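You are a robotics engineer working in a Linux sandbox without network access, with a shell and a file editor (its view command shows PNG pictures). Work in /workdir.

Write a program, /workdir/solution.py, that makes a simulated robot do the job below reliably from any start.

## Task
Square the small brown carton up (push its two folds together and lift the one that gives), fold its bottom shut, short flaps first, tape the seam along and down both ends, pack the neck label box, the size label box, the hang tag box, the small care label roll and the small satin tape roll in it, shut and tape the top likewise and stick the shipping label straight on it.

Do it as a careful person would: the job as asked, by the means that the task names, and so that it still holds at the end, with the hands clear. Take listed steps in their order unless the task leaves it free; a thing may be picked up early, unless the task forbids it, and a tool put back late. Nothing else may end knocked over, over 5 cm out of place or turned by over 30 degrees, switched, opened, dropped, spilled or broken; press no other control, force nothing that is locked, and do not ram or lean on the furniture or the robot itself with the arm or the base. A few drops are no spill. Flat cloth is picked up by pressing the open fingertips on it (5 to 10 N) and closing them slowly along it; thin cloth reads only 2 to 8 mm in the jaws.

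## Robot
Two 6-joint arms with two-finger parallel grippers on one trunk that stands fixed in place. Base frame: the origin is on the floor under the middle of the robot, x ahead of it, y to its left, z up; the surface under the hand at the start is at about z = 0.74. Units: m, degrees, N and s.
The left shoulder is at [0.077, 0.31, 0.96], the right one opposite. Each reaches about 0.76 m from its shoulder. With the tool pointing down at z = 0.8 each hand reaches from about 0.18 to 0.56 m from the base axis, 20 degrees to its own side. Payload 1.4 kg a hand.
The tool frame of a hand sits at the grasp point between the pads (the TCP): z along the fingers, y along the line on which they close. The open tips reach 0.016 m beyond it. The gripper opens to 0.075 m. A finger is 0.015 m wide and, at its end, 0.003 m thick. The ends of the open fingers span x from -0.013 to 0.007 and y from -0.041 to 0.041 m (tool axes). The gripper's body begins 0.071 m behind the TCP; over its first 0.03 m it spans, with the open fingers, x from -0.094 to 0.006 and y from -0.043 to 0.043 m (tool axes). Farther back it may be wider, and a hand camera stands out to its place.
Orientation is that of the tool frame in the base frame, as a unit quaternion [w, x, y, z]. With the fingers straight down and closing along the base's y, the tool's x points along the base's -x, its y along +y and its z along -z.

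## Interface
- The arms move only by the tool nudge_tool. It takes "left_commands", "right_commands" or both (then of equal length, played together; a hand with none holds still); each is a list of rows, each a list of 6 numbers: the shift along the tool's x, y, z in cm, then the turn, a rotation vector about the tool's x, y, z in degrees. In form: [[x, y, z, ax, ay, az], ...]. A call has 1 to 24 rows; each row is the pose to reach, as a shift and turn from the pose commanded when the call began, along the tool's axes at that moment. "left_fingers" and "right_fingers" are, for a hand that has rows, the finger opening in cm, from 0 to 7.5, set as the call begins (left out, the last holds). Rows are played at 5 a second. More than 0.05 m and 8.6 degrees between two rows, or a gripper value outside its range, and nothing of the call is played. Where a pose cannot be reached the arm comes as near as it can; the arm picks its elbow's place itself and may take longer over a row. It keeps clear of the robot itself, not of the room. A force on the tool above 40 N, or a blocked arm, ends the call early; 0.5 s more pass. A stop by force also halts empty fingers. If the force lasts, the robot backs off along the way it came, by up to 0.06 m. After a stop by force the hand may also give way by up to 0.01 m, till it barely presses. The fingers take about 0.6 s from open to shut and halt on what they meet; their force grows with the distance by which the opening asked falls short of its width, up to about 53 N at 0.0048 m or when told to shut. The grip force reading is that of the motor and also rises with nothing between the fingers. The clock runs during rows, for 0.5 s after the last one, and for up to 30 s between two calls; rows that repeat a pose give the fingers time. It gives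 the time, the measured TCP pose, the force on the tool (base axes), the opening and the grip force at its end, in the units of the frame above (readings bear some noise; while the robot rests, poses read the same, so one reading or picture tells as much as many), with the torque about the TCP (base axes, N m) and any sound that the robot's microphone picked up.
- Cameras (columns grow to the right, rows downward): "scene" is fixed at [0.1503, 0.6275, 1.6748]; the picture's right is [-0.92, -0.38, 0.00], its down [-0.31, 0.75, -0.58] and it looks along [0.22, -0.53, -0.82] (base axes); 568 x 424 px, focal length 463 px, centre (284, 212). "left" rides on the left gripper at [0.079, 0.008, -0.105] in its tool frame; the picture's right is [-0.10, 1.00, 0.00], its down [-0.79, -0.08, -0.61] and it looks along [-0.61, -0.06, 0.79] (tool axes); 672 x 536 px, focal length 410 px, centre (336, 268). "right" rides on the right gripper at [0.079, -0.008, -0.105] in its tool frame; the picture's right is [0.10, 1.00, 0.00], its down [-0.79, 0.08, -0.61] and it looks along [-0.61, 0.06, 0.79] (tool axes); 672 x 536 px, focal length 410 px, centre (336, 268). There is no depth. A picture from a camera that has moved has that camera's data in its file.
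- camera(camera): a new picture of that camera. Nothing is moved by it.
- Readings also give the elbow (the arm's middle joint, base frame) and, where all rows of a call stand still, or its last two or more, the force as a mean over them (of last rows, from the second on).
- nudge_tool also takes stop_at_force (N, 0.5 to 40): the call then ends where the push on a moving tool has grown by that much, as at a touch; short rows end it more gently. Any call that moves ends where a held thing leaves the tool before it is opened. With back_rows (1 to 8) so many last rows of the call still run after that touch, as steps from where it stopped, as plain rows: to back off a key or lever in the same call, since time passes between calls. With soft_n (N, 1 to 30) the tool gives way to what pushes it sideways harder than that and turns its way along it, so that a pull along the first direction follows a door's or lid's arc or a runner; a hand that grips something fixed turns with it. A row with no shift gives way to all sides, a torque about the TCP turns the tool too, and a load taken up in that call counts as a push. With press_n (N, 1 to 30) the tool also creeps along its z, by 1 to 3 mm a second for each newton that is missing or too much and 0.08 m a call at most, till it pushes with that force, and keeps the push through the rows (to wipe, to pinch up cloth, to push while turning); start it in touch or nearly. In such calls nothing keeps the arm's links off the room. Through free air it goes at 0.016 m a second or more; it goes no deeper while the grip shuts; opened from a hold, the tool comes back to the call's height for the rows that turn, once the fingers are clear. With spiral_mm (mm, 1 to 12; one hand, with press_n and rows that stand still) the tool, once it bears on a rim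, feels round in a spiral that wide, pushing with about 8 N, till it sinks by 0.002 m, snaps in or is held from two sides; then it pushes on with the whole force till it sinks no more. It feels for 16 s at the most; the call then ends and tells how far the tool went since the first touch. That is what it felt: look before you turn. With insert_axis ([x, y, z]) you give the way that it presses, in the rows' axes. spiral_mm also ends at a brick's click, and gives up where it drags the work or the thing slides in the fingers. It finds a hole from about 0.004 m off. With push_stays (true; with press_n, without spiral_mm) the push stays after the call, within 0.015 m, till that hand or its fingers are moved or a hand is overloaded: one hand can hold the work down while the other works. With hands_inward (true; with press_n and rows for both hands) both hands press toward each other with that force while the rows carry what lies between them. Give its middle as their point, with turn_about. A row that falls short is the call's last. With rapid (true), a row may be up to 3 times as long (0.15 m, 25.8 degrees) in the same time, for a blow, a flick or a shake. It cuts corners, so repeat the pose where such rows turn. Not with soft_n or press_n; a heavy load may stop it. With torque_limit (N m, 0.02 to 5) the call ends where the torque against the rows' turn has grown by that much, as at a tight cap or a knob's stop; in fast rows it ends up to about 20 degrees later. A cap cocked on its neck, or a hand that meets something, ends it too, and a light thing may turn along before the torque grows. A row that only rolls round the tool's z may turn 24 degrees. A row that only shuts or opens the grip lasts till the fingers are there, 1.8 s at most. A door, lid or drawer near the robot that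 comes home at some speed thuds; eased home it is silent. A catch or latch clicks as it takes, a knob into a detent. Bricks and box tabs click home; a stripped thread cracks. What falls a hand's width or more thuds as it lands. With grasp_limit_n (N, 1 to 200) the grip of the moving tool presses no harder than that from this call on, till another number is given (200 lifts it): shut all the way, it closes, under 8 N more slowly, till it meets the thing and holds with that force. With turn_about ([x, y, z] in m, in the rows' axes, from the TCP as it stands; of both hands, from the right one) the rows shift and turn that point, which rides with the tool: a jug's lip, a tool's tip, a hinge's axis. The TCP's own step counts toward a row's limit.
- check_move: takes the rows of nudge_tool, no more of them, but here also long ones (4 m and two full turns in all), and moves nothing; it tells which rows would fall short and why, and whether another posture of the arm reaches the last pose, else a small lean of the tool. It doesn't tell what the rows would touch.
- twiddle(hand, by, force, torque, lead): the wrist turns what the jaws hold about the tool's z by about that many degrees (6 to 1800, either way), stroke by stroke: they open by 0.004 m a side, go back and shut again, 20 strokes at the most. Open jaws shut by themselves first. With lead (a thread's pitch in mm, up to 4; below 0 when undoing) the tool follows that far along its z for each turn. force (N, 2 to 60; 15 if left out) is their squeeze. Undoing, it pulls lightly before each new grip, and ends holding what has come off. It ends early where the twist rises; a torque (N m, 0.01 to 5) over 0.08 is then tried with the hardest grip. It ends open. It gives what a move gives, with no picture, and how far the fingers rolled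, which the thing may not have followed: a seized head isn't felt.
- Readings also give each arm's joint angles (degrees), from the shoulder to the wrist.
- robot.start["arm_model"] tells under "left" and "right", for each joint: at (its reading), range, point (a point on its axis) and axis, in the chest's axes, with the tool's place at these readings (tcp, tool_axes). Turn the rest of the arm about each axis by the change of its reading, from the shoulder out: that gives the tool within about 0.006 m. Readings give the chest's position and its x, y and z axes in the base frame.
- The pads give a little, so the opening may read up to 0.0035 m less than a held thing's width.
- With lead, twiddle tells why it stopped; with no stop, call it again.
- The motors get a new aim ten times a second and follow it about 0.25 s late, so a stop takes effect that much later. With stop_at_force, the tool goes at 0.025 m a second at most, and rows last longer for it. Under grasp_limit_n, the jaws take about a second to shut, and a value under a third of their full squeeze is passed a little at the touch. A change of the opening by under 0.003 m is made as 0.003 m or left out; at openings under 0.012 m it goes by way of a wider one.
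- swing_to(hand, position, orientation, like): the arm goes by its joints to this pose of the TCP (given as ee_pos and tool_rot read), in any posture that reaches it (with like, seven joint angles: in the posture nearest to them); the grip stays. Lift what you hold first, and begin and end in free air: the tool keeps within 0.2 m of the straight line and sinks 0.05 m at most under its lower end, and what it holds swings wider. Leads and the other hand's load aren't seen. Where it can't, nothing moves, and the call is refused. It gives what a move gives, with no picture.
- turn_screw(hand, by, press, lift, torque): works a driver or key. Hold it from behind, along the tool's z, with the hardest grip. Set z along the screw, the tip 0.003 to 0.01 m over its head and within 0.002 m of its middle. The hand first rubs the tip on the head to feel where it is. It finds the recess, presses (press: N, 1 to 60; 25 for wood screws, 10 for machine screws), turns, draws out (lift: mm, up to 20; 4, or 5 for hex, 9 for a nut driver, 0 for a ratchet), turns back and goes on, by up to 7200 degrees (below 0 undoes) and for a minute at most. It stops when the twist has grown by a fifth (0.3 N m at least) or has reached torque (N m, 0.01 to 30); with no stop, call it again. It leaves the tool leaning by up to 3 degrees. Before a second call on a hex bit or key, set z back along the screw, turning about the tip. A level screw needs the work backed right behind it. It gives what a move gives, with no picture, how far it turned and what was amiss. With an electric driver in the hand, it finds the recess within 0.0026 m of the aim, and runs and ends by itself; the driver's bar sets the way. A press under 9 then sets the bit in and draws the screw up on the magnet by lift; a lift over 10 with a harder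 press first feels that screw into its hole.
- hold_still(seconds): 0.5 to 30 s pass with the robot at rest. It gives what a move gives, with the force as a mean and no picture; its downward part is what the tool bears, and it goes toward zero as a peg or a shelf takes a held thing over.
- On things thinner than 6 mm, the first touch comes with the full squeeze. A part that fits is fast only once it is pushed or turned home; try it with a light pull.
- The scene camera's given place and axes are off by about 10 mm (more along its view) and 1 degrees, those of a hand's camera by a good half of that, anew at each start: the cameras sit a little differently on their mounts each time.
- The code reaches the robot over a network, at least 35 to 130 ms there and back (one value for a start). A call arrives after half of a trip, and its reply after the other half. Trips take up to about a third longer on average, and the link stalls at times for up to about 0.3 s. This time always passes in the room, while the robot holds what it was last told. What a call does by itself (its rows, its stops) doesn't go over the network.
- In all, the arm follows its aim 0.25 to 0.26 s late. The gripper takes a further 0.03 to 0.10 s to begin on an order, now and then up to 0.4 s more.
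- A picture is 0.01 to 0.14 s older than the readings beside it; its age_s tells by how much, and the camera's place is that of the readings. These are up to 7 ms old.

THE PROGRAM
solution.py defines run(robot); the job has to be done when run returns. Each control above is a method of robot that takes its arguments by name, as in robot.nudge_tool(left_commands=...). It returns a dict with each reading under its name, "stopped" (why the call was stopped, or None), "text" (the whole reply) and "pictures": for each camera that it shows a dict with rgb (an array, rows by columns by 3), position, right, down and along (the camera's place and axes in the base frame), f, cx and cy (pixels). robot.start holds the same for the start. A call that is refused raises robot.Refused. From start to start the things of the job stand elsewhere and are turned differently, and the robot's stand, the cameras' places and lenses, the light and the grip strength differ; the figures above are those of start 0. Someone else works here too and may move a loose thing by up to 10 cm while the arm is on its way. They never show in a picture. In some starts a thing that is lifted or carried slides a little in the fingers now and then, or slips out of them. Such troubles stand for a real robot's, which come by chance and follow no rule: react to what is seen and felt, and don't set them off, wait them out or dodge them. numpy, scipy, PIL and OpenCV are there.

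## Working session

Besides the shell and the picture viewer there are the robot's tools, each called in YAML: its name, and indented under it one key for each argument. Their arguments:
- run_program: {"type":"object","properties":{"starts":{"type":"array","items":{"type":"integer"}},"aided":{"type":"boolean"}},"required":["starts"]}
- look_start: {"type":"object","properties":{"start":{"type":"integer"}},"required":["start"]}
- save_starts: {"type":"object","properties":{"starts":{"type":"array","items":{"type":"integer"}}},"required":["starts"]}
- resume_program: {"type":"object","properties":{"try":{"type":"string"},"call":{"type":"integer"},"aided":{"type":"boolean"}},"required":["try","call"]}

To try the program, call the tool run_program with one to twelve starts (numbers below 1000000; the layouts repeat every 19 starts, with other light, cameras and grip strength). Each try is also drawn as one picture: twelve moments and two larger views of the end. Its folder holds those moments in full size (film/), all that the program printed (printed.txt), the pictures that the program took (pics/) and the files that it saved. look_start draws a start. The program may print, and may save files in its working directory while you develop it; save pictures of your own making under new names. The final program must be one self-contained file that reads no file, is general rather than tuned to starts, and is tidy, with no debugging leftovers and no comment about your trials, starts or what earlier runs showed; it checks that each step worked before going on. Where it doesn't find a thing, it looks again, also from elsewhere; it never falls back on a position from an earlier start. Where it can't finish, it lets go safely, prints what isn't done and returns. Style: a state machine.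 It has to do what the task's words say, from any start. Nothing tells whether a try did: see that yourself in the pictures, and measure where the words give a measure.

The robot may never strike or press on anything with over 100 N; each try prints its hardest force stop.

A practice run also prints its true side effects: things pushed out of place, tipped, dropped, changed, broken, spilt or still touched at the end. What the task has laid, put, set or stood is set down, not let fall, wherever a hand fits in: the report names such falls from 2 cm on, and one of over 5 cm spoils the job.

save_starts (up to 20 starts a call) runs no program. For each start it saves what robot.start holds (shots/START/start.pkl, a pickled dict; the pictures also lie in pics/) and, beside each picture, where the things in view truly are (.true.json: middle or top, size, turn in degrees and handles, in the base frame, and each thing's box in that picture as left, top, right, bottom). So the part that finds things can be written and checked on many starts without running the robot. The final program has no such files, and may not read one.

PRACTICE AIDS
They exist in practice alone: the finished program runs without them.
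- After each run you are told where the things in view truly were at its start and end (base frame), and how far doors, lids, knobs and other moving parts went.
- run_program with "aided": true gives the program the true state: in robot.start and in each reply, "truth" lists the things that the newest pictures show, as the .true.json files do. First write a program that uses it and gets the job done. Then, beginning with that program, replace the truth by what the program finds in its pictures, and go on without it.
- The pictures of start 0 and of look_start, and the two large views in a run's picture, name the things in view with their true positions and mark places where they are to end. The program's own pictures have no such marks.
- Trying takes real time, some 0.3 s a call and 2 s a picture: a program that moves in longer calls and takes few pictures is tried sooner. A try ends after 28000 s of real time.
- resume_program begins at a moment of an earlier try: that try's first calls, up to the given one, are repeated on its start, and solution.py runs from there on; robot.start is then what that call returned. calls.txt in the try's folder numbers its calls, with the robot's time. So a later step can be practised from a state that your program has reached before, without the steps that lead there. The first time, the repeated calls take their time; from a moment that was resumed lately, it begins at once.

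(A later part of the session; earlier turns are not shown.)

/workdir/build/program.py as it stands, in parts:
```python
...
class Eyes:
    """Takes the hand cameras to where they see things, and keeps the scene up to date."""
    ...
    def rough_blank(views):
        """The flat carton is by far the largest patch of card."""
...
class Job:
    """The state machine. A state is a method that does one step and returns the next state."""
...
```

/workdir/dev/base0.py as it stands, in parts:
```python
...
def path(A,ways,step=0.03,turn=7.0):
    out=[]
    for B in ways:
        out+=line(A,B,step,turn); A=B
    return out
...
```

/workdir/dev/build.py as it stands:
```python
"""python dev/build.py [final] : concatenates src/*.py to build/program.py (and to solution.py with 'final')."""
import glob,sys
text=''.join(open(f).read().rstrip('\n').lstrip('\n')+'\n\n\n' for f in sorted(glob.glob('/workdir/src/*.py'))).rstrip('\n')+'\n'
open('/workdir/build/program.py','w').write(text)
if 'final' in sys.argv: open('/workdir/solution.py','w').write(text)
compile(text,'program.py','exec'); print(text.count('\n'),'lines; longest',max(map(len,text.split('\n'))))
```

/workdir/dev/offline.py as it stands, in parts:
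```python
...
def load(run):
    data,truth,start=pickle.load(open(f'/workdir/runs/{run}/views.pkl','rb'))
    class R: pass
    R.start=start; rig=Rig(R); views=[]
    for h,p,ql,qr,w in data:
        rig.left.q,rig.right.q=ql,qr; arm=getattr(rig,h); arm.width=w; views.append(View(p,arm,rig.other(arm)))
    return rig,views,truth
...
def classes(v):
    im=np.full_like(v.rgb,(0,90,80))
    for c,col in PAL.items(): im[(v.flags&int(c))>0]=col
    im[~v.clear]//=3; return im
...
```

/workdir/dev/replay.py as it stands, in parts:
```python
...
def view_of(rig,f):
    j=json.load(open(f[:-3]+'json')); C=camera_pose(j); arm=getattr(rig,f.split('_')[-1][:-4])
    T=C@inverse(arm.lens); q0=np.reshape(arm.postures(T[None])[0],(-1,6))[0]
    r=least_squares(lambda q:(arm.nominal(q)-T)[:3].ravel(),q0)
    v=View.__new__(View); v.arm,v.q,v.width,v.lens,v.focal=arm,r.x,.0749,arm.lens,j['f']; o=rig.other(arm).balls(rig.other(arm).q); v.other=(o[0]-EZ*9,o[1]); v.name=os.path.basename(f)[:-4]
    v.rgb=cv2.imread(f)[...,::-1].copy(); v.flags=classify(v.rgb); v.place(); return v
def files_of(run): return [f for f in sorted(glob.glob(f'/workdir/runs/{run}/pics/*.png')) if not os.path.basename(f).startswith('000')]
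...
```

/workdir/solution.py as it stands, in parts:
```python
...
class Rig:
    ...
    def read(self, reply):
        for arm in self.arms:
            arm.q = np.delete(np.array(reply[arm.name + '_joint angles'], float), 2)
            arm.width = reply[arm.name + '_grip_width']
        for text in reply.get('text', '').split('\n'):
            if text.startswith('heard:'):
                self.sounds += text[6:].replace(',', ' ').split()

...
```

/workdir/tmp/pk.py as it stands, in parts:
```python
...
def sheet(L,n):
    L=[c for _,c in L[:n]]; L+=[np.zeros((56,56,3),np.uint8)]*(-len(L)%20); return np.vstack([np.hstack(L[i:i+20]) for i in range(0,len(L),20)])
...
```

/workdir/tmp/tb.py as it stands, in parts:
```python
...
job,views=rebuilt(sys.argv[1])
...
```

View /workdir/tmp/m.png

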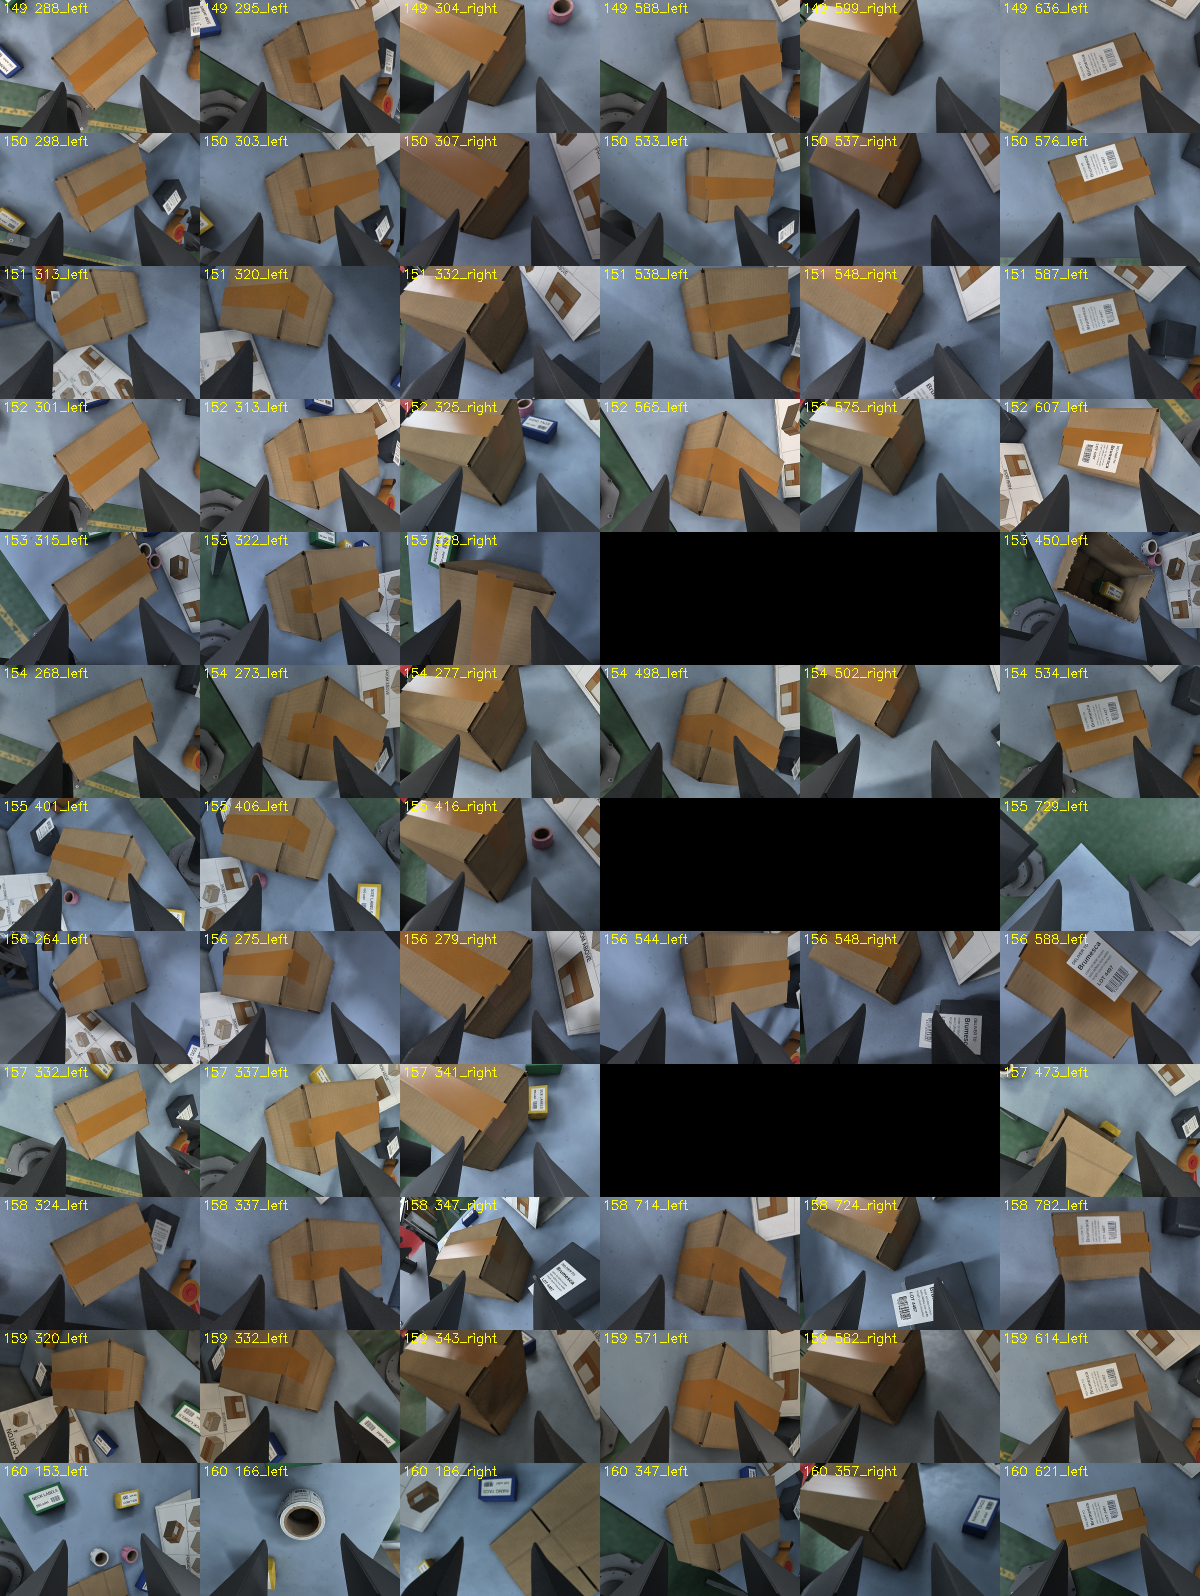

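```bash
cd /workdir; python dev/build.py final; cp solution.py tmp/solution_109.py; rm -rf tmp/src_109; cp -r src tmp/src_109; rm shots/153 shots/155 shots/157; python -c "import ast;ast.parse(open('solution.py').read())"
```

```text
3059 lines; longest 120
```

run_program:
  starts: [161,162,163,164,165,166,167,172,174,176]

```text
start 161: the program ran to its end; ended at 286 s after 263 calls; force stops 0; side effects: none; picture: runs/109_start161/film.png
truly, at the start (base frame, m): small brown carton middle [0.348, 0.054, 0.742], turned -92.0 degrees; neck label box middle [0.33, 0.416, 0.757], turned -146.0 degrees; small brown carton inside top [0.304, 0.056, 0.818], turned -92.0 degrees; size label box middle [0.579, 0.444, 0.755], turned -122.0 degrees; hang tag box middle [0.463, 0.245, 0.758], turned 116.0 degrees; small care label roll middle [0.346, 0.282, 0.756], turned -72.0 degrees; small satin tape roll middle [0.451, 0.374, 0.756], turned -168.0 degrees; small brown carton back bottom flap middle [0.254, -0.092, 0.751], turned to 0.0 degrees (shut 90.0, open 0.0); small brown carton back wall middle [0.343, -0.096, 0.751], turned to 178.0 degrees (shut 90.0, open 0.0); small brown carton front bottom flap middle [0.26, 0.058, 0.742], turned to 0.0 degrees (shut 90.0, open 0.0); small brown carton left bottom flap middle [0.265, 0.093, 0.748], turned to 0.0 degrees (shut 90.0, open 0.0); small brown carton left wall middle [0.35, 0.089, 0.748], turned to 2.0 degrees (shut 90.0, open 0.0); small brown carton back top flap middle [0.431, -0.099, 0.751], turned to 0.0 degrees (shut 90.0, open 0.0); small brown carton front top flap middle [0.437, 0.051, 0.742], turned to 0.0 degrees (shut 90.0, open 0.0); small brown carton left top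 flap middle [0.435, 0.086, 0.748], turned to 0.0 degrees (shut 90.0, open 0.0); red tape gun middle [0.409, -0.295, 0.769], turned 4.0 degrees
truly, at the end (base frame, m): small brown carton middle [0.348, 0.054, 0.742], turned -92.0 degrees; neck label box middle [0.33, 0.416, 0.757], turned -146.0 degrees; small brown carton inside top [0.304, 0.056, 0.818], turned -92.0 degrees; size label box middle [0.579, 0.444, 0.755], turned -122.0 degrees; hang tag box middle [0.463, 0.245, 0.758], turned 116.0 degrees; small care label roll middle [0.346, 0.282, 0.756], turned -72.0 degrees; small satin tape roll middle [0.451, 0.374, 0.756], turned -168.0 degrees; shipping label middle [0.646, -0.269, 0.815], turned -98.0 degrees; red tape gun middle [0.409, -0.295, 0.769], turned 4.0 degrees; small brown carton right wall middle [0.341, -0.131, 0.744], turned to 2.0 degrees (shut 90.0, open 0.0); small brown carton right top flap middle [0.426, -0.134, 0.744], turned to -0.0 degrees (shut 90.0, open 0.0); small brown carton back wall middle [0.343, -0.096, 0.751], turned to 178.0 degrees (shut 90.0, open 0.0); small brown carton back bottom flap middle [0.254, -0.092, 0.751], turned to 0.0 degrees (shut 90.0, open 0.0); small brown carton left bottom flap middle [0.265, 0.093, 0.748], turned to 0.0 degrees (shut 90.0, open 0.0); small brown carton left wall middle [0.35, 0.089, 0.748], turned to 2.0 degrees (shut 90.0, open 0.0); small brown carton back top flap middle [0.431, -0.099, 0.751], turned to 0.0 degrees (shut 90.0, open 0.0)
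truly, parts that move: small brown carton back bottom flap turns from 90 (shut) to 0 (open) degrees: 0 at the start, 0 to 0 on the way, 0 at the end; small brown carton back wall turns from 90 (shut) to 0 (open) degrees: 178 at the start, 178 to 178 on the way, 178 at the end; small brown carton front bottom flap turns from 90 (shut) to 0 (open) degrees: 0 at the start, 0 to 0 on the way, 0 at the end; small brown carton left bottom flap turns from 90 (shut) to 0 (open) degrees: 0 at the start, 0 to 0 on the way, 0 at the end; small brown carton left wall turns from 90 (shut) to 0 (open) degrees: 2 at the start, 2 to 2 on the way, 2 at the end; small brown carton back top flap turns from 90 (shut) to 0 (open) degrees: 0 at the start, 0 to 0 on the way, 0 at the end; small brown carton front top flap turns from 90 (shut) to 0 (open) degrees: 0 at the start, 0 to 0 on the way, 0 at the end; small brown carton left top flap turns from 90 (shut) to 0 (open) degrees: 0 at the start, 0 to 0 on the way, 0 at the end
survey: the flat carton was not seen well enough to calibrate the arms
survey: the flat carton was not seen well enough to calibrate the arms
survey: the flat carton was not seen well enough to calibrate the arms
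survey: the flat carton was not seen well enough to calibrate the arms
survey: the flat carton was not seen well enough to calibrate the arms
survey: the flat carton cannot be looked at
Not done: carton squared up; bottom shut and taped; goods packed; top shut and taped; label stuck on; tape gun put back

start 162: the program ran to its end; ended at 1102 s after 586 calls; force stops 0; side effects: none; picture: runs/109_start162/film.png
truly, at the start (base frame, m): small brown carton middle [0.367, -0.033, 0.742], turned -82.0 degrees; neck label box middle [0.344, 0.209, 0.757], turned 81.0 degrees; small brown carton inside top [0.323, -0.04, 0.818], turned -82.0 degrees; size label box middle [0.221, 0.183, 0.755], turned -72.0 degrees; hang tag box middle [0.525, 0.115, 0.758], turned -171.0 degrees; small care label roll middle [0.288, 0.385, 0.756], turned -104.0 degrees; small satin tape roll middle [0.488, 0.372, 0.756], turned 29.0 degrees; shipping label middle [0.597, -0.297, 0.815], turned -93.0 degrees; small brown carton front bottom flap middle [0.279, -0.046, 0.742], turned to 0.0 degrees (shut 90.0, open 0.0); small brown carton left bottom flap middle [0.278, -0.011, 0.748], turned to 0.0 degrees (shut 90.0, open 0.0); small brown carton back bottom flap middle [0.3, -0.194, 0.751], turned to 0.0 degrees (shut 90.0, open 0.0); small brown carton left wall middle [0.362, 0.002, 0.748], turned to 2.0 degrees (shut 90.0, open 0.0); small brown carton back wall middle [0.388, -0.182, 0.751], turned to 178.0 degrees (shut 90.0, open 0.0); small brown carton left top flap middle [0.446, 0.014, 0.748], turned to 0.0 degrees (shut 90.0, open 0.0); small brown carton front top flap middle [0.455, -0.02, 0.742], turned to 0.0 degrees (shut 90.0,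 open 0.0); small brown carton back top flap middle [0.476, -0.169, 0.751], turned to 0.0 degrees (shut 90.0, open 0.0)
truly, at the end (base frame, m): small brown carton middle [0.475, 0.006, 0.792], turned -68.0 degrees; shipping label middle [0.439, -0.011, 0.845], turned 22.0 degrees; red tape gun middle [0.355, -0.528, 0.769], turned 0.0 degrees; small brown carton right top flap middle [0.431, -0.094, 0.839], turned to 89.9 degrees (shut 90.0, open 0.0); small brown carton right wall middle [0.447, -0.129, 0.792], turned to 87.5 degrees (shut 90.0, open 0.0); small brown carton left wall middle [0.363, 0.078, 0.792], turned to 87.5 degrees (shut 90.0, open 0.0); small brown carton back top flap middle [0.371, -0.043, 0.843], turned to 89.9 degrees (shut 90.0, open 0.0); small brown carton back wall middle [0.335, -0.057, 0.792], turned to 92.5 degrees (shut 90.0, open 0.0); small brown carton left top flap middle [0.379, 0.044, 0.839], turned to 89.9 degrees (shut 90.0, open 0.0); label feeder middle [0.63, -0.299, 0.777], turned -93.0 degrees
truly, parts that move: small brown carton front bottom flap turns from 90 (shut) to 0 (open) degrees: 0 at the start, 0 to 90.3 on the way, 90 at the end; small brown carton left bottom flap turns from 90 (shut) to 0 (open) degrees: 0 at the start, -0.4 to 104.8 on the way, 89.7 at the end; small brown carton back bottom flap turns from 90 (shut) to 0 (open) degrees: 0 at the start, -13.5 to 90.3 on the way, 90 at the end; small brown carton left wall turns from 90 (shut) to 0 (open) degrees: 2 at the start, 2 to 135 on the way, 87.5 at the end; small brown carton back wall turns from 90 (shut) to 0 (open) degrees: 178 at the start, 45 to 178 on the way, 92.5 at the end; small brown carton left top flap turns from 90 (shut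) to 0 (open) degrees: 0 at the start, -0.8 to 104.2 on the way, 89.9 at the end; small brown carton front top flap turns from 90 (shut) to 0 (open) degrees: 0 at the start, -2.2 to 90.3 on the way, 90.3 at the end; small brown carton back top flap turns from 90 (shut) to 0 (open) degrees: 0 at the start, 0 to 90.3 on the way, 89.9 at the end
The job is done.

start 163: the program ran to its end; ended at 1104 s after 605 calls; force stops 0; side effects: none; picture: runs/109_start163/film.png
truly, at the start (base frame, m): small brown carton middle [0.417, -0.082, 0.742], turned -86.0 degrees; neck label box middle [0.559, 0.243, 0.757], turned 61.0 degrees; small brown carton inside top [0.372, -0.085, 0.818], turned -86.0 degrees; size label box middle [0.266, 0.254, 0.755], turned -112.0 degrees; hang tag box middle [0.353, 0.115, 0.758], turned 98.0 degrees; small care label roll middle [0.385, 0.277, 0.756], turned 178.0 degrees; small satin tape roll middle [0.517, 0.112, 0.756], turned 46.0 degrees; shipping label middle [0.599, -0.407, 0.815], turned -103.0 degrees; red tape gun middle [0.382, -0.491, 0.769], turned -11.0 degrees; small brown carton right bottom flap middle [0.343, -0.272, 0.744], turned to -0.0 degrees (shut 90.0, open 0.0); small brown carton left bottom flap middle [0.33, -0.052, 0.748], turned to 0.0 degrees (shut 90.0, open 0.0); small brown carton left wall middle [0.414, -0.047, 0.748], turned to 2.0 degrees (shut 90.0, open 0.0); small brown carton right wall middle [0.428, -0.267, 0.744], turned to 2.0 degrees (shut 90.0, open 0.0); small brown carton back bottom flap middle [0.337, -0.237, 0.751], turned to 0.0 degrees (shut 90.0, open 0.0); small brown carton left top flap middle [0.499, -0.042, 0.748], turned to 0.0 degrees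 (shut 90.0, open 0.0); small brown carton back wall middle [0.426, -0.232, 0.751], turned to 178.0 degrees (shut 90.0, open 0.0)
truly, at the end (base frame, m): small brown carton middle [0.483, 0.041, 0.792], turned -45.0 degrees; shipping label middle [0.458, 0.011, 0.845], turned 46.0 degrees; red tape gun middle [0.384, -0.495, 0.769], turned -10.0 degrees; label feeder middle [0.631, -0.415, 0.777], turned -103.0 degrees; small brown carton back wall middle [0.378, -0.072, 0.792], turned to 91.9 degrees (shut 90.0, open 0.0); small brown carton left wall middle [0.351, 0.063, 0.792], turned to 88.1 degrees (shut 90.0, open 0.0); small brown carton back top flap middle [0.405, -0.045, 0.843], turned to 90.0 degrees (shut 90.0, open 0.0); small brown carton left top flap middle [0.379, 0.037, 0.839], turned to 89.9 degrees (shut 90.0, open 0.0); small brown carton right top flap middle [0.482, -0.068, 0.839], turned to 89.9 degrees (shut 90.0, open 0.0); small brown carton right wall middle [0.51, -0.094, 0.792], turned to 88.1 degrees (shut 90.0, open 0.0)
truly, parts that move: small brown carton right bottom flap turns from 90 (shut) to 0 (open) degrees: -0 at the start, -0.8 to 115.6 on the way, 89.7 at the end; small brown carton left bottom flap turns from 90 (shut) to 0 (open) degrees: 0 at the start, -0.6 to 103.7 on the way, 89.7 at the end; small brown carton left wall turns from 90 (shut) to 0 (open) degrees: 2 at the start, 2 to 135 on the way, 88.1 at the end; small brown carton right wall turns from 90 (shut) to 0 (open) degrees: 2 at the start, 2 to 135 on the way, 88.1 at the end; small brown carton back bottom flap turns from 90 (shut) to 0 (open) degrees: 0 at the start, -14.1 to 90.3 on the way, 90 at the end; small brown carton left top flap turns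 from 90 (shut) to 0 (open) degrees: 0 at the start, -1 to 104.3 on the way, 89.9 at the end; small brown carton back wall turns from 90 (shut) to 0 (open) degrees: 178 at the start, 45 to 178 on the way, 91.9 at the end; small brown carton right top flap turns from 90 (shut) to 0 (open) degrees: -0 at the start, -1.4 to 109.9 on the way, 89.9 at the end
The job is done.

start 164: the program ran to its end; ended at 1169 s after 584 calls; force stops 0; side effects: none; picture: runs/109_start164/film.png
truly, at the start (base frame, m): small brown carton middle [0.323, 0.005, 0.742], turned -71.0 degrees; neck label box middle [0.346, 0.199, 0.757], turned 178.0 degrees; small brown carton inside top [0.281, -0.01, 0.818], turned -71.0 degrees; size label box middle [0.284, 0.325, 0.755], turned 1.0 degrees; hang tag box middle [0.265, 0.418, 0.758], turned 157.0 degrees; small care label roll middle [0.53, 0.146, 0.756], turned 29.0 degrees; small satin tape roll middle [0.44, 0.352, 0.756], turned -160.0 degrees; shipping label middle [0.514, -0.287, 0.815], turned -72.0 degrees; small brown carton front bottom flap middle [0.239, -0.024, 0.742], turned to 0.0 degrees (shut 90.0, open 0.0); small brown carton left bottom flap middle [0.231, 0.01, 0.748], turned to 0.0 degrees (shut 90.0, open 0.0); small brown carton back bottom flap middle [0.289, -0.166, 0.751], turned to 0.0 degrees (shut 90.0, open 0.0); small brown carton left wall middle [0.311, 0.038, 0.748], turned to 2.0 degrees (shut 90.0, open 0.0); small brown carton back wall middle [0.373, -0.136, 0.751], turned to 178.0 degrees (shut 90.0, open 0.0); small brown carton front top flap middle [0.407, 0.035, 0.742], turned to 0.0 degrees (shut 90.0, open 0.0); small brown carton left top flap middle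 [0.391, 0.067, 0.748], turned to 0.0 degrees (shut 90.0, open 0.0); small brown carton back top flap middle [0.456, -0.107, 0.751], turned to 0.0 degrees (shut 90.0, open 0.0)
truly, at the end (base frame, m): small brown carton middle [0.483, 0.043, 0.792], turned -44.0 degrees; shipping label middle [0.462, 0.014, 0.845], turned 46.0 degrees; red tape gun middle [0.452, -0.452, 0.769], turned 9.0 degrees; label feeder middle [0.546, -0.277, 0.777], turned -72.0 degrees; small brown carton left wall middle [0.351, 0.064, 0.792], turned to 87.5 degrees (shut 90.0, open 0.0); small brown carton back wall middle [0.38, -0.071, 0.792], turned to 92.5 degrees (shut 90.0, open 0.0); small brown carton left top flap middle [0.38, 0.039, 0.839], turned to 89.7 degrees (shut 90.0, open 0.0); small brown carton back top flap middle [0.407, -0.044, 0.843], turned to 89.9 degrees (shut 90.0, open 0.0); small brown carton right top flap middle [0.483, -0.067, 0.839], turned to 89.7 degrees (shut 90.0, open 0.0); small brown carton right wall middle [0.511, -0.092, 0.792], turned to 87.5 degrees (shut 90.0, open 0.0)
truly, parts that move: small brown carton front bottom flap turns from 90 (shut) to 0 (open) degrees: 0 at the start, 0 to 90.3 on the way, 90 at the end; small brown carton left bottom flap turns from 90 (shut) to 0 (open) degrees: 0 at the start, -0.7 to 103.6 on the way, 89.7 at the end; small brown carton back bottom flap turns from 90 (shut) to 0 (open) degrees: 0 at the start, -14.2 to 90.3 on the way, 90 at the end; small brown carton left wall turns from 90 (shut) to 0 (open) degrees: 2 at the start, 2 to 135 on the way, 87.5 at the end; small brown carton back wall turns from 90 (shut) to 0 (open) degrees: 178 at the start, 45 to 178 on the way, 92.5 at the end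; small brown carton front top flap turns from 90 (shut) to 0 (open) degrees: 0 at the start, -1.8 to 90.3 on the way, 89.8 at the end; small brown carton left top flap turns from 90 (shut) to 0 (open) degrees: 0 at the start, -1.5 to 103.5 on the way, 89.7 at the end; small brown carton back top flap turns from 90 (shut) to 0 (open) degrees: 0 at the start, 0 to 90.3 on the way, 89.9 at the end
pack: the neck label box is not where it was
run_tape: the tape broke on the way
The job is done.

start 165: the program ran to its end; ended at 1114 s after 578 calls; force stops 0; side effects: none; picture: runs/109_start165/film.png
truly, at the start (base frame, m): small brown carton middle [0.483, 0.027, 0.742], turned -122.0 degrees; neck label box middle [0.485, 0.262, 0.757], turned 143.0 degrees; small brown carton inside top [0.445, 0.051, 0.818], turned -122.0 degrees; size label box middle [0.506, 0.419, 0.755], turned 114.0 degrees; hang tag box middle [0.628, 0.239, 0.758], turned 171.0 degrees; small care label roll middle [0.674, 0.095, 0.756], turned -109.0 degrees; small satin tape roll middle [0.366, 0.339, 0.756], turned 92.0 degrees; shipping label middle [0.698, -0.251, 0.815], turned -104.0 degrees; small brown carton left bottom flap middle [0.429, 0.102, 0.748], turned to 0.0 degrees (shut 90.0, open 0.0); small brown carton front bottom flap middle [0.407, 0.074, 0.742], turned to 0.0 degrees (shut 90.0, open 0.0); small brown carton left wall middle [0.501, 0.057, 0.748], turned to 2.0 degrees (shut 90.0, open 0.0); red tape gun middle [0.578, -0.455, 0.769], turned 13.0 degrees; small brown carton right top flap middle [0.457, -0.175, 0.744], turned to -0.0 degrees (shut 90.0, open 0.0); small brown carton right wall middle [0.385, -0.13, 0.744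], turned to 2.0 degrees (shut 90.0, open 0.0); small brown carton back bottom flap middle [0.328, -0.053, 0.751], turned to 0.0 degrees (shut 90.0, open 0.0); small brown carton back top flap middle [0.479, -0.147, 0.751], turned to 0.0 degrees (shut 90.0, open 0.0)
truly, at the end (base frame, m): small brown carton middle [0.469, 0.003, 0.792], turned -67.0 degrees; shipping label middle [0.435, -0.019, 0.845], turned 23.0 degrees; small brown carton right top flap middle [0.427, -0.098, 0.839], turned to 89.9 degrees (shut 90.0, open 0.0); small brown carton right wall middle [0.443, -0.133, 0.792], turned to 87.4 degrees (shut 90.0, open 0.0); red tape gun middle [0.583, -0.454, 0.769], turned 14.0 degrees; small brown carton left wall middle [0.356, 0.073, 0.792], turned to 87.4 degrees (shut 90.0, open 0.0); small brown carton back top flap middle [0.365, -0.048, 0.843], turned to 90.0 degrees (shut 90.0, open 0.0); small brown carton back wall middle [0.33, -0.062, 0.792], turned to 92.6 degrees (shut 90.0, open 0.0); small brown carton left top flap middle [0.373, 0.039, 0.839], turned to 89.9 degrees (shut 90.0, open 0.0)
truly, parts that move: small brown carton left bottom flap turns from 90 (shut) to 0 (open) degrees: 0 at the start, -0.3 to 104 on the way, 89.7 at the end; small brown carton front bottom flap turns from 90 (shut) to 0 (open) degrees: 0 at the start, 0 to 90.3 on the way, 90 at the end; small brown carton left wall turns from 90 (shut) to 0 (open) degrees: 2 at the start, 2 to 135 on the way, 87.4 at the end; small brown carton right top flap turns from 90 (shut) to 0 (open) degrees: -0 at the start, -0.8 to 105.2 on the way, 89.9 at the end; small brown carton right wall turns from 90 (shut) to 0 (open) degrees: 2 at the start, 2 to 135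 on the way, 87.4 at the end; small brown carton back bottom flap turns from 90 (shut) to 0 (open) degrees: 0 at the start, -13.7 to 90.3 on the way, 90 at the end; small brown carton back top flap turns from 90 (shut) to 0 (open) degrees: 0 at the start, 0 to 90.3 on the way, 90 at the end; small brown carton right bottom flap turns from 90 (shut) to 0 (open) degrees: -0 at the start, -0.5 to 114.8 on the way, 89.7 at the end
The job is done.

start 166: the program ran to its end; ended at 996 s after 526 calls; force stops 0; side effects: none; picture: runs/109_start166/film.png
truly, at the start (base frame, m): small brown carton middle [0.399, 0.006, 0.742], turned -87.0 degrees; neck label box middle [0.381, 0.353, 0.757], turned 173.0 degrees; small brown carton inside top [0.355, 0.003, 0.818], turned -87.0 degrees; size label box middle [0.625, 0.164, 0.755], turned -144.0 degrees; hang tag box middle [0.655, 0.045, 0.758], turned 31.0 degrees; small care label roll middle [0.618, 0.35, 0.756], turned -60.0 degrees; small satin tape roll middle [0.444, 0.221, 0.756], turned -117.0 degrees; shipping label middle [0.671, -0.231, 0.815], turned -107.0 degrees; small brown carton left bottom flap middle [0.313, 0.036, 0.748], turned to 0.0 degrees (shut 90.0, open 0.0); small brown carton left wall middle [0.398, 0.041, 0.748], turned to 2.0 degrees (shut 90.0, open 0.0); small brown carton front bottom flap middle [0.311, 0.001, 0.742], turned to 0.0 degrees (shut 90.0, open 0.0); small brown carton left top flap middle [0.482, 0.045, 0.748], turned to 0.0 degrees (shut 90.0, open 0.0); small brown carton right bottom flap middle [0.325, -0.184, 0.744], turned to -0.0 degrees (shut 90.0, open 0.0); small brown carton front top flap middle [0.488, 0.01, 0.742],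 turned to 0.0 degrees (shut 90.0, open 0.0); small brown carton back bottom flap middle [0.319, -0.149, 0.751], turned to 0.0 degrees (shut 90.0, open 0.0); small brown carton right wall middle [0.409, -0.179, 0.744], turned to 2.0 degrees (shut 90.0, open 0.0)
truly, at the end (base frame, m): small brown carton middle [0.481, -0.016, 0.792], turned -83.0 degrees; shipping label middle [0.444, -0.023, 0.845], turned 7.0 degrees; red tape gun middle [0.558, -0.454, 0.769], turned 22.0 degrees; small brown carton right wall middle [0.417, -0.139, 0.792], turned to 87.5 degrees (shut 90.0, open 0.0); small brown carton right top flap middle [0.412, -0.101, 0.839], turned to 89.9 degrees (shut 90.0, open 0.0); small brown carton left wall middle [0.392, 0.083, 0.792], turned to 87.5 degrees (shut 90.0, open 0.0); small brown carton left top flap middle [0.398, 0.045, 0.839], turned to 89.9 degrees (shut 90.0, open 0.0); small brown carton back top flap middle [0.367, -0.036, 0.843], turned to 90.0 degrees (shut 90.0, open 0.0); small brown carton back wall middle [0.329, -0.04, 0.792], turned to 92.5 degrees (shut 90.0, open 0.0)
truly, parts that move: small brown carton left bottom flap turns from 90 (shut) to 0 (open) degrees: 0 at the start, -0.5 to 105.3 on the way, 89.7 at the end; small brown carton left wall turns from 90 (shut) to 0 (open) degrees: 2 at the start, 2 to 135 on the way, 87.5 at the end; small brown carton front bottom flap turns from 90 (shut) to 0 (open) degrees: 0 at the start, 0 to 90.3 on the way, 90 at the end; small brown carton left top flap turns from 90 (shut) to 0 (open) degrees: 0 at the start, -1.1 to 104.9 on the way, 89.9 at the end; small brown carton right bottom flap turns from 90 (shut) to 0 (open) degrees: -0 at the start, -0.6 to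 115.6 on the way, 89.7 at the end; small brown carton front top flap turns from 90 (shut) to 0 (open) degrees: 0 at the start, -1.9 to 90.3 on the way, 90.3 at the end; small brown carton back bottom flap turns from 90 (shut) to 0 (open) degrees: 0 at the start, -14.2 to 90.3 on the way, 90 at the end; small brown carton right wall turns from 90 (shut) to 0 (open) degrees: 2 at the start, 2 to 135 on the way, 87.5 at the end
The job is done.

start 167: the program ran to its end; ended at 1214 s after 622 calls; force stops 0; side effects: none; picture: runs/109_start167/film.png
truly, at the start (base frame, m): small brown carton middle [0.461, 0.053, 0.742], turned -103.0 degrees; neck label box middle [0.448, 0.319, 0.757], turned -94.0 degrees; small brown carton inside top [0.417, 0.063, 0.818], turned -103.0 degrees; size label box middle [0.476, 0.48, 0.755], turned 13.0 degrees; hang tag box middle [0.326, 0.325, 0.758], turned -5.0 degrees; small care label roll middle [0.556, 0.227, 0.756], turned -81.0 degrees; small satin tape roll middle [0.567, 0.353, 0.756], turned -72.0 degrees; shipping label middle [0.673, -0.211, 0.815], turned -105.0 degrees; small brown carton back bottom flap middle [0.34, -0.073, 0.751], turned to 0.0 degrees (shut 90.0, open 0.0); small brown carton right bottom flap middle [0.336, -0.108, 0.744], turned to -0.0 degrees (shut 90.0, open 0.0); small brown carton back wall middle [0.427, -0.093, 0.751], turned to 178.0 degrees (shut 90.0, open 0.0); small brown carton front bottom flap middle [0.374, 0.073, 0.742], turned to 0.0 degrees (shut 90.0, open 0.0); small brown carton right wall middle [0.419, -0.128, 0.744], turned to 2.0 degrees (shut 90.0, open 0.0); small brown carton left bottom flap middle [0.386, 0.106, 0.748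], turned to 0.0 degrees (shut 90.0, open 0.0); small brown carton left wall middle [0.469, 0.087, 0.748], turned to 2.0 degrees (shut 90.0, open 0.0); small brown carton back top flap middle [0.513, -0.113, 0.751], turned to 0.0 degrees (shut 90.0, open 0.0)
truly, at the end (base frame, m): small brown carton middle [0.485, -0.001, 0.792], turned -68.0 degrees; shipping label middle [0.446, -0.018, 0.845], turned 23.0 degrees; red tape gun middle [0.541, -0.416, 0.769], turned -13.0 degrees; small brown carton right top flap middle [0.441, -0.101, 0.839], turned to 89.8 degrees (shut 90.0, open 0.0); small brown carton right wall middle [0.456, -0.136, 0.792], turned to 87.4 degrees (shut 90.0, open 0.0); small brown carton left wall middle [0.373, 0.071, 0.792], turned to 87.4 degrees (shut 90.0, open 0.0); small brown carton back top flap middle [0.38, -0.05, 0.843], turned to 89.9 degrees (shut 90.0, open 0.0); small brown carton back wall middle [0.345, -0.064, 0.792], turned to 92.6 degrees (shut 90.0, open 0.0); small brown carton left top flap middle [0.389, 0.037, 0.839], turned to 89.8 degrees (shut 90.0, open 0.0)
truly, parts that move: small brown carton back bottom flap turns from 90 (shut) to 0 (open) degrees: 0 at the start, -15 to 90.3 on the way, 90 at the end; small brown carton right bottom flap turns from 90 (shut) to 0 (open) degrees: -0 at the start, -0.8 to 113.9 on the way, 89.7 at the end; small brown carton back wall turns from 90 (shut) to 0 (open) degrees: 178 at the start, 45 to 178 on the way, 92.6 at the end; small brown carton front bottom flap turns from 90 (shut) to 0 (open) degrees: 0 at the start, 0 to 90.3 on the way, 90 at the end; small brown carton right wall turns from 90 (shut) to 0 (open) degrees: 2 at the start, 2 to 135 on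 the way, 87.4 at the end; small brown carton left bottom flap turns from 90 (shut) to 0 (open) degrees: 0 at the start, 0 to 104.4 on the way, 89.7 at the end; small brown carton left wall turns from 90 (shut) to 0 (open) degrees: 2 at the start, 2 to 135 on the way, 87.4 at the end; small brown carton back top flap turns from 90 (shut) to 0 (open) degrees: 0 at the start, -0.1 to 90.3 on the way, 89.9 at the end
run_tape: the tape broke on the way
run_tape: the tape broke on the way
The job is done.

start 172: the program ran to its end; ended at 1341 s after 681 calls; force stops 0; side effects: none; picture: runs/109_start172/film.png
truly, at the start (base frame, m): small brown carton middle [0.26, -0.195, 0.742], turned -116.0 degrees; neck label box middle [0.318, 0.024, 0.757], turned 42.0 degrees; small brown carton inside top [0.219, -0.175, 0.818], turned -116.0 degrees; size label box middle [0.423, 0.1, 0.755], turned 9.0 degrees; hang tag box middle [0.432, -0.31, 0.758], turned -178.0 degrees; small care label roll middle [0.555, -0.107, 0.756], turned -15.0 degrees; small satin tape roll middle [0.511, -0.24, 0.756], turned -67.0 degrees; shipping label middle [0.194, -0.531, 0.815], turned -156.0 degrees; small brown carton back wall middle [0.195, -0.33, 0.751], turned to 178.0 degrees (shut 90.0, open 0.0); small brown carton back top flap middle [0.275, -0.368, 0.751], turned to 0.0 degrees (shut 90.0, open 0.0); small brown carton back bottom flap middle [0.115, -0.291, 0.751], turned to 0.0 degrees (shut 90.0, open 0.0); small brown carton front top flap middle [0.34, -0.233, 0.742], turned to 0.0 degrees (shut 90.0, open 0.0); small brown carton left wall middle [0.275, -0.163, 0.748], turned to 2.0 degrees (shut 90.0, open 0.0); small brown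 carton left top flap middle [0.351, -0.2, 0.748], turned to 0.0 degrees (shut 90.0, open 0.0); small brown carton front bottom flap middle [0.18, -0.156, 0.742], turned to 0.0 degrees (shut 90.0, open 0.0); small brown carton left bottom flap middle [0.198, -0.126, 0.748], turned to 0.0 degrees (shut 90.0, open 0.0)
truly, at the end (base frame, m): small brown carton middle [0.477, -0.056, 0.792], turned -114.0 degrees; shipping label middle [0.437, -0.038, 0.845], turned -23.0 degrees; label feeder middle [0.208, -0.561, 0.777], turned -156.0 degrees; leaflet middle [0.574, -0.437, 0.873], turned -132.0 degrees; small brown carton right wall middle [0.361, -0.129, 0.792], turned to 88.5 degrees (shut 90.0, open 0.0); small brown carton right top flap middle [0.375, -0.093, 0.839], turned to 89.9 degrees (shut 90.0, open 0.0); small brown carton left wall middle [0.451, 0.076, 0.792], turned to 88.5 degrees (shut 90.0, open 0.0); small brown carton left top flap middle [0.436, 0.041, 0.839], turned to 89.9 degrees (shut 90.0, open 0.0); red tape gun middle [-0.008, -0.625, 0.769], turned -61.0 degrees; small brown carton front top flap middle [0.442, -0.04, 0.843], turned to 90.2 degrees (shut 90.0, open 0.0); small brown carton back top flap middle [0.37, -0.013, 0.843], turned to 89.9 degrees (shut 90.0, open 0.0)
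truly, parts that move: small brown carton back wall turns from 90 (shut) to 0 (open) degrees: 178 at the start, 45 to 178 on the way, 91.5 at the end; small brown carton back top flap turns from 90 (shut) to 0 (open) degrees: 0 at the start, -0.1 to 90.3 on the way, 89.9 at the end; small brown carton back bottom flap turns from 90 (shut) to 0 (open) degrees: 0 at the start, -11.6 to 90.3 on the way, 90 at the end; small brown carton front top flap turns from 90 (shut) to 0 (open) degrees: 0 at the start, -1.4 to 90.3 on the way, 90.2 at the end; small brown carton left wall turns from 90 (shut) to 0 (open) degrees: 2 at the start, 2 to 135 on the way, 88.5 at the end; small brown carton left top flap turns from 90 (shut) to 0 (open) degrees: 0 at the start, -1.4 to 104.2 on the way, 89.9 at the end; small brown carton front bottom flap turns from 90 (shut) to 0 (open) degrees: 0 at the start, 0 to 90.3 on the way, 90 at the end; small brown carton left bottom flap turns from 90 (shut) to 0 (open) degrees: 0 at the start, -0.6 to 105.1 on the way, 89.7 at the end
clear_space: the care label roll is not where it was
there is no better place for the satin tape roll yet
The job is done.

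start 174: the program ran to its end; ended at 1077 s after 551 calls; force stops 0; side effects: none; picture: runs/109_start174/film.png
truly, at the start (base frame, m): small brown carton middle [0.42, -0.015, 0.742], turned -90.0 degrees; neck label box middle [0.3, 0.376, 0.757], turned -133.0 degrees; small brown carton inside top [0.375, -0.015, 0.818], turned -90.0 degrees; size label box middle [0.315, 0.215, 0.755], turned 57.0 degrees; hang tag box middle [0.492, 0.145, 0.758], turned -1.0 degrees; small care label roll middle [0.595, 0.227, 0.756], turned 124.0 degrees; small satin tape roll middle [0.611, -0.019, 0.756], turned -65.0 degrees; shipping label middle [0.583, -0.345, 0.815], turned -90.0 degrees; small brown carton back bottom flap middle [0.331, -0.165, 0.751], turned to 0.0 degrees (shut 90.0, open 0.0); small brown carton right bottom flap middle [0.335, -0.2, 0.744], turned to -0.0 degrees (shut 90.0, open 0.0); small brown carton front bottom flap middle [0.331, -0.015, 0.742], turned to 0.0 degrees (shut 90.0, open 0.0); small brown carton back wall middle [0.42, -0.165, 0.751], turned to 178.0 degrees (shut 90.0, open 0.0); small brown carton left bottom flap middle [0.335, 0.02, 0.748], turned to 0.0 degrees (shut 90.0, open 0.0); small brown carton right wall middle [0.42, -0.2, 0.744], turned to 2.0 degrees (shut 90.0, open 0.0); small brown carton left wall middle [0.42, 0.02, 0.748], turned to 2.0 degrees (shut 90.0, open 0.0); small brown carton back top flap middle [0.509, -0.165, 0.751], turned to 0.0 degrees (shut 90.0, open 0.0)
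truly, at the end (base frame, m): small brown carton middle [0.49, 0.042, 0.792], turned -44.0 degrees; shipping label middle [0.457, 0.013, 0.845], turned 46.0 degrees; red tape gun middle [0.439, -0.48, 0.769], turned 2.0 degrees; label feeder middle [0.616, -0.345, 0.777], turned -90.0 degrees; small brown carton left wall middle [0.357, 0.064, 0.792], turned to 89.0 degrees (shut 90.0, open 0.0); small brown carton back wall middle [0.384, -0.07, 0.792], turned to 91.0 degrees (shut 90.0, open 0.0); small brown carton left top flap middle [0.385, 0.037, 0.839], turned to 89.7 degrees (shut 90.0, open 0.0); small brown carton back top flap middle [0.411, -0.043, 0.843], turned to 89.9 degrees (shut 90.0, open 0.0); small brown carton right top flap middle [0.489, -0.066, 0.839], turned to 89.7 degrees (shut 90.0, open 0.0); small brown carton right wall middle [0.517, -0.092, 0.792], turned to 89.0 degrees (shut 90.0, open 0.0)
truly, parts that move: small brown carton back bottom flap turns from 90 (shut) to 0 (open) degrees: 0 at the start, -13.8 to 90.3 on the way, 90 at the end; small brown carton right bottom flap turns from 90 (shut) to 0 (open) degrees: -0 at the start, -0.5 to 115.5 on the way, 89.7 at the end; small brown carton front bottom flap turns from 90 (shut) to 0 (open) degrees: 0 at the start, 0 to 90.3 on the way, 90 at the end; small brown carton back wall turns from 90 (shut) to 0 (open) degrees: 178 at the start, 45 to 178 on the way, 91 at the end; small brown carton left bottom flap turns from 90 (shut) to 0 (open) degrees: 0 at the start, -0.2 to 104.9 on the way, 89.7 at the end; small brown carton right wall turns from 90 (shut) to 0 (open) degrees: 2 at the start, 2 to 135 on the way, 89 at the end; small brown carton left wall turns from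 90 (shut) to 0 (open) degrees: 2 at the start, 2 to 135 on the way, 89 at the end; small brown carton back top flap turns from 90 (shut) to 0 (open) degrees: 0 at the start, -0.2 to 90.3 on the way, 89.9 at the end
pack: the satin tape roll is not where it was
The job is done.

start 176: the program ran to its end; ended at 933 s after 451 calls; force stops 0; side effects: none; picture: runs/109_start176/film.png
truly, at the start (base frame, m): small brown carton middle [0.444, -0.13, 0.742], turned -74.0 degrees; neck label box middle [0.505, 0.1, 0.757], turned 74.0 degrees; small brown carton inside top [0.401, -0.142, 0.818], turned -74.0 degrees; size label box middle [0.597, 0.041, 0.755], turned -98.0 degrees; hang tag box middle [0.528, 0.247, 0.758], turned 2.0 degrees; small care label roll middle [0.397, 0.094, 0.756], turned -67.0 degrees; small satin tape roll middle [0.359, 0.185, 0.756], turned -109.0 degrees; shipping label middle [0.627, -0.404, 0.815], turned -117.0 degrees; small brown carton left bottom flap middle [0.353, -0.119, 0.748], turned to 0.0 degrees (shut 90.0, open 0.0); small brown carton front bottom flap middle [0.358, -0.154, 0.742], turned to 0.0 degrees (shut 90.0, open 0.0); small brown carton back bottom flap middle [0.399, -0.298, 0.751], turned to 0.0 degrees (shut 90.0, open 0.0); small brown carton left wall middle [0.435, -0.096, 0.748], turned to 2.0 degrees (shut 90.0, open 0.0); small brown carton back wall middle [0.484, -0.274, 0.751], turned to 178.0 degrees (shut 90.0, open 0.0); small brown carton left top flap middle [0.516, -0.073, 0.748], turned to 0.0 degrees (shut 90.0, open 0.0); small brown carton front top flap middle [0.53, -0.106, 0.742], turned to 0.0 degrees (shut 90.0, open 0.0); small brown carton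 back top flap middle [0.57, -0.25, 0.751], turned to 0.0 degrees (shut 90.0, open 0.0)
truly, at the end (base frame, m): small brown carton middle [0.475, 0.012, 0.792], turned -95.0 degrees; neck label box middle [0.394, -0.044, 0.764], turned 87.0 degrees; small brown carton inside top [0.398, 0.019, 0.748], turned -95.0 degrees; size label box middle [0.753, 0.193, 0.755], turned -39.0 degrees; hang tag box middle [0.484, 0.325, 0.758], turned -56.0 degrees; small care label roll middle [0.389, 0.325, 0.756], turned -30.0 degrees; small satin tape roll middle [0.53, 0.227, 0.756], turned -97.0 degrees; shipping label middle [0.627, -0.404, 0.815], turned -117.0 degrees; small brown carton left top flap middle [0.407, 0.128, 0.877], turned to -0.9 degrees (shut 90.0, open 0.0); small brown carton right top flap middle [0.389, -0.095, 0.877], turned to 0.9 degrees (shut 90.0, open 0.0); red tape gun middle [0.492, -0.6, 0.769], turned -9.0 degrees; small brown carton left wall middle [0.407, 0.127, 0.792], turned to 87.7 degrees (shut 90.0, open 0.0); small brown carton right wall middle [0.389, -0.096, 0.792], turned to 87.7 degrees (shut 90.0, open 0.0); label feeder middle [0.656, -0.419, 0.777], turned -117.0 degrees; small brown carton back top flap middle [0.321, 0.019, 0.881], turned to 0.2 degrees (shut 90.0, open 0.0); small brown carton left bottom flap middle [0.405, 0.089, 0.746], turned to 89.8 degrees (shut 90.0, open 0.0)
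truly, parts that move: small brown carton left bottom flap turns from 90 (shut) to 0 (open) degrees: 0 at the start, -0.1 to 105.7 on the way, 89.8 at the end; small brown carton front bottom flap turns from 90 (shut) to 0 (open) degrees: 0 at the start, 0 to 90.3 on the way, 90.1 at the end; small brown carton back bottom flap turns from 90 (shut) to 0 (open) degrees: 0 at the start, -13.8 to 90.3 on the way, 90.1 at the end; small brown carton left wall turns from 90 (shut) to 0 (open) degrees: 2 at the start, 2 to 135 on the way, 87.7 at the end; small brown carton back wall turns from 90 (shut) to 0 (open) degrees: 178 at the start, 45 to 178 on the way, 92.3 at the end; small brown carton left top flap turns from 90 (shut) to 0 (open) degrees: 0 at the start, -1 to 0 on the way, -0.9 at the end; small brown carton front top flap turns from 90 (shut) to 0 (open) degrees: 0 at the start, -2.2 to 1.5 on the way, 0.4 at the end; small brown carton back top flap turns from 90 (shut) to 0 (open) degrees: 0 at the start, 0 to 2.5 on the way, 0.2 at the end
pack: the size label box is out of reach
pack: the size label box is out of reach
pack: the size label box is out of reach
pack: the size label box is out of reach
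pack: the size label box is out of reach
pack: the size label box is out of reach
Not done: goods packed; top shut and taped; label stuck on
```

```bash
cd /workdir; grep -n "^def calibrate" -A62 src/g_fitting.py; ln -s 142 shots/161; ln -s 138 shots/176
cat > tmp/h161.py <<'EOF'
import sys; sys.path.insert(0,'/workdir/dev')
from replay import *
np.set_printoptions(precision=3,suppress=True)
run='109_start161'
class R: start=pickle.load(open('/workdir/shots/161/start.pkl','rb'))
job=Job(R); job.rig.robot=None; views=[]
for f in files_of(run):
    v=view_of(job.rig,f)
    if views and views[-1].arm is v.arm and np.abs(v.q-views[-1].q).max()<1.5: views.pop()
    if len(views)==22: break
    views.append(v)
pickle.dump((job,views),open('tmp/v161.pkl','wb'))
b=Eyes.rough_blank(views[:6]); print(b.place,[v.name for v in views])
sheet([x for v in (views[0],views[1],views[3],views[8],views[11],views[17]) for x in (v.rgb,classes(v))],4,.5)
EOF
timeout 60 python tmp/h161.py; cp tmp/m.png tmp/m161.png
```

```text
215:def calibrate(arms, views, carton):
216-    """Finds the arms' joint offsets, bases and camera mounts from their views of the flat carton."""
217-    spreads = {'x': 0.05, 'y': 0.05, 'yaw': 10}
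218-    tips = {arm: fingertip_pixels(arm, [view for view in views if view.arm is arm]) for arm in arms}
219-
220-    def adopt(x):
221-        for arm, values in zip(arms, x[3:].reshape(2, -1) * ARM_SPREADS):
222-            middle = pose(np.eye(3), (0.35, 0, 0.8))
223-            arm.offset, arm.mount = values[:6], nudge(values[12:])
224-            arm.base = middle @ nudge(values[6:12]) @ inverse(middle)
225-        return varied(carton, spreads, x)
226-
227-    def errors(x):
228-        frame, out = adopt(x).frame, [x]
229-        for view, seen, weights in sightings:
230-            error = inverse(frame @ seen) @ view.arm.tool(view.q) @ view.lens @ view.arm.mount
231-            skew = deg(error[[2, 0, 1], [1, 2, 0]] - error[[1, 2, 0], [2, 0, 1]]) / 2
232-            out.append(weights @ np.r_[error[:3, 3], skew])
233-        for arm in arms:
234-            out += [(project(arm.lens @ arm.mount, arm.focal, corner[None])[0] - pixel) / 2
235-                    for corner, pixel in tips[arm]]
236-        return np.concatenate(out)
237-
238-    x = np.zeros(3 + 2 * len(ARM_SPREADS))
239-    for roughly in (True, False):
240-        now = adopt(x)
241-        sightings = [found for view in views if (found := sighting(view, now, roughly))]
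242-        if min(sum(view.arm is arm for view, _, _ in sightings) for arm in arms) < 4:
243-            raise Setback('the flat carton was not seen well enough to calibrate the arms')
244-        x = least_squares(errors, x, loss='soft_l1', f_scale=3, max_nfev=12).x
245-        scatter = np.sqrt(np.mean(errors(x) ** 2))
246-        for view in views:
247-            view.arm.calibrated = True
248-            view.place()
249-    if scatter > 5:
250-        raise Setback('the views of the flat carton do not agree')
251-    return adopt(x)
[  0.831   0.169 -13.596] ['004_left', '005_right', '008_left', '009_right', '011_left', '012_right', '032_left', '051_right', '060_left', '061_right', '063_left', '064_right', '067_left', '068_right', '088_left', '107_right', '116_left', '123_right', '127_left', '128_right', '130_left', '131_right']
```

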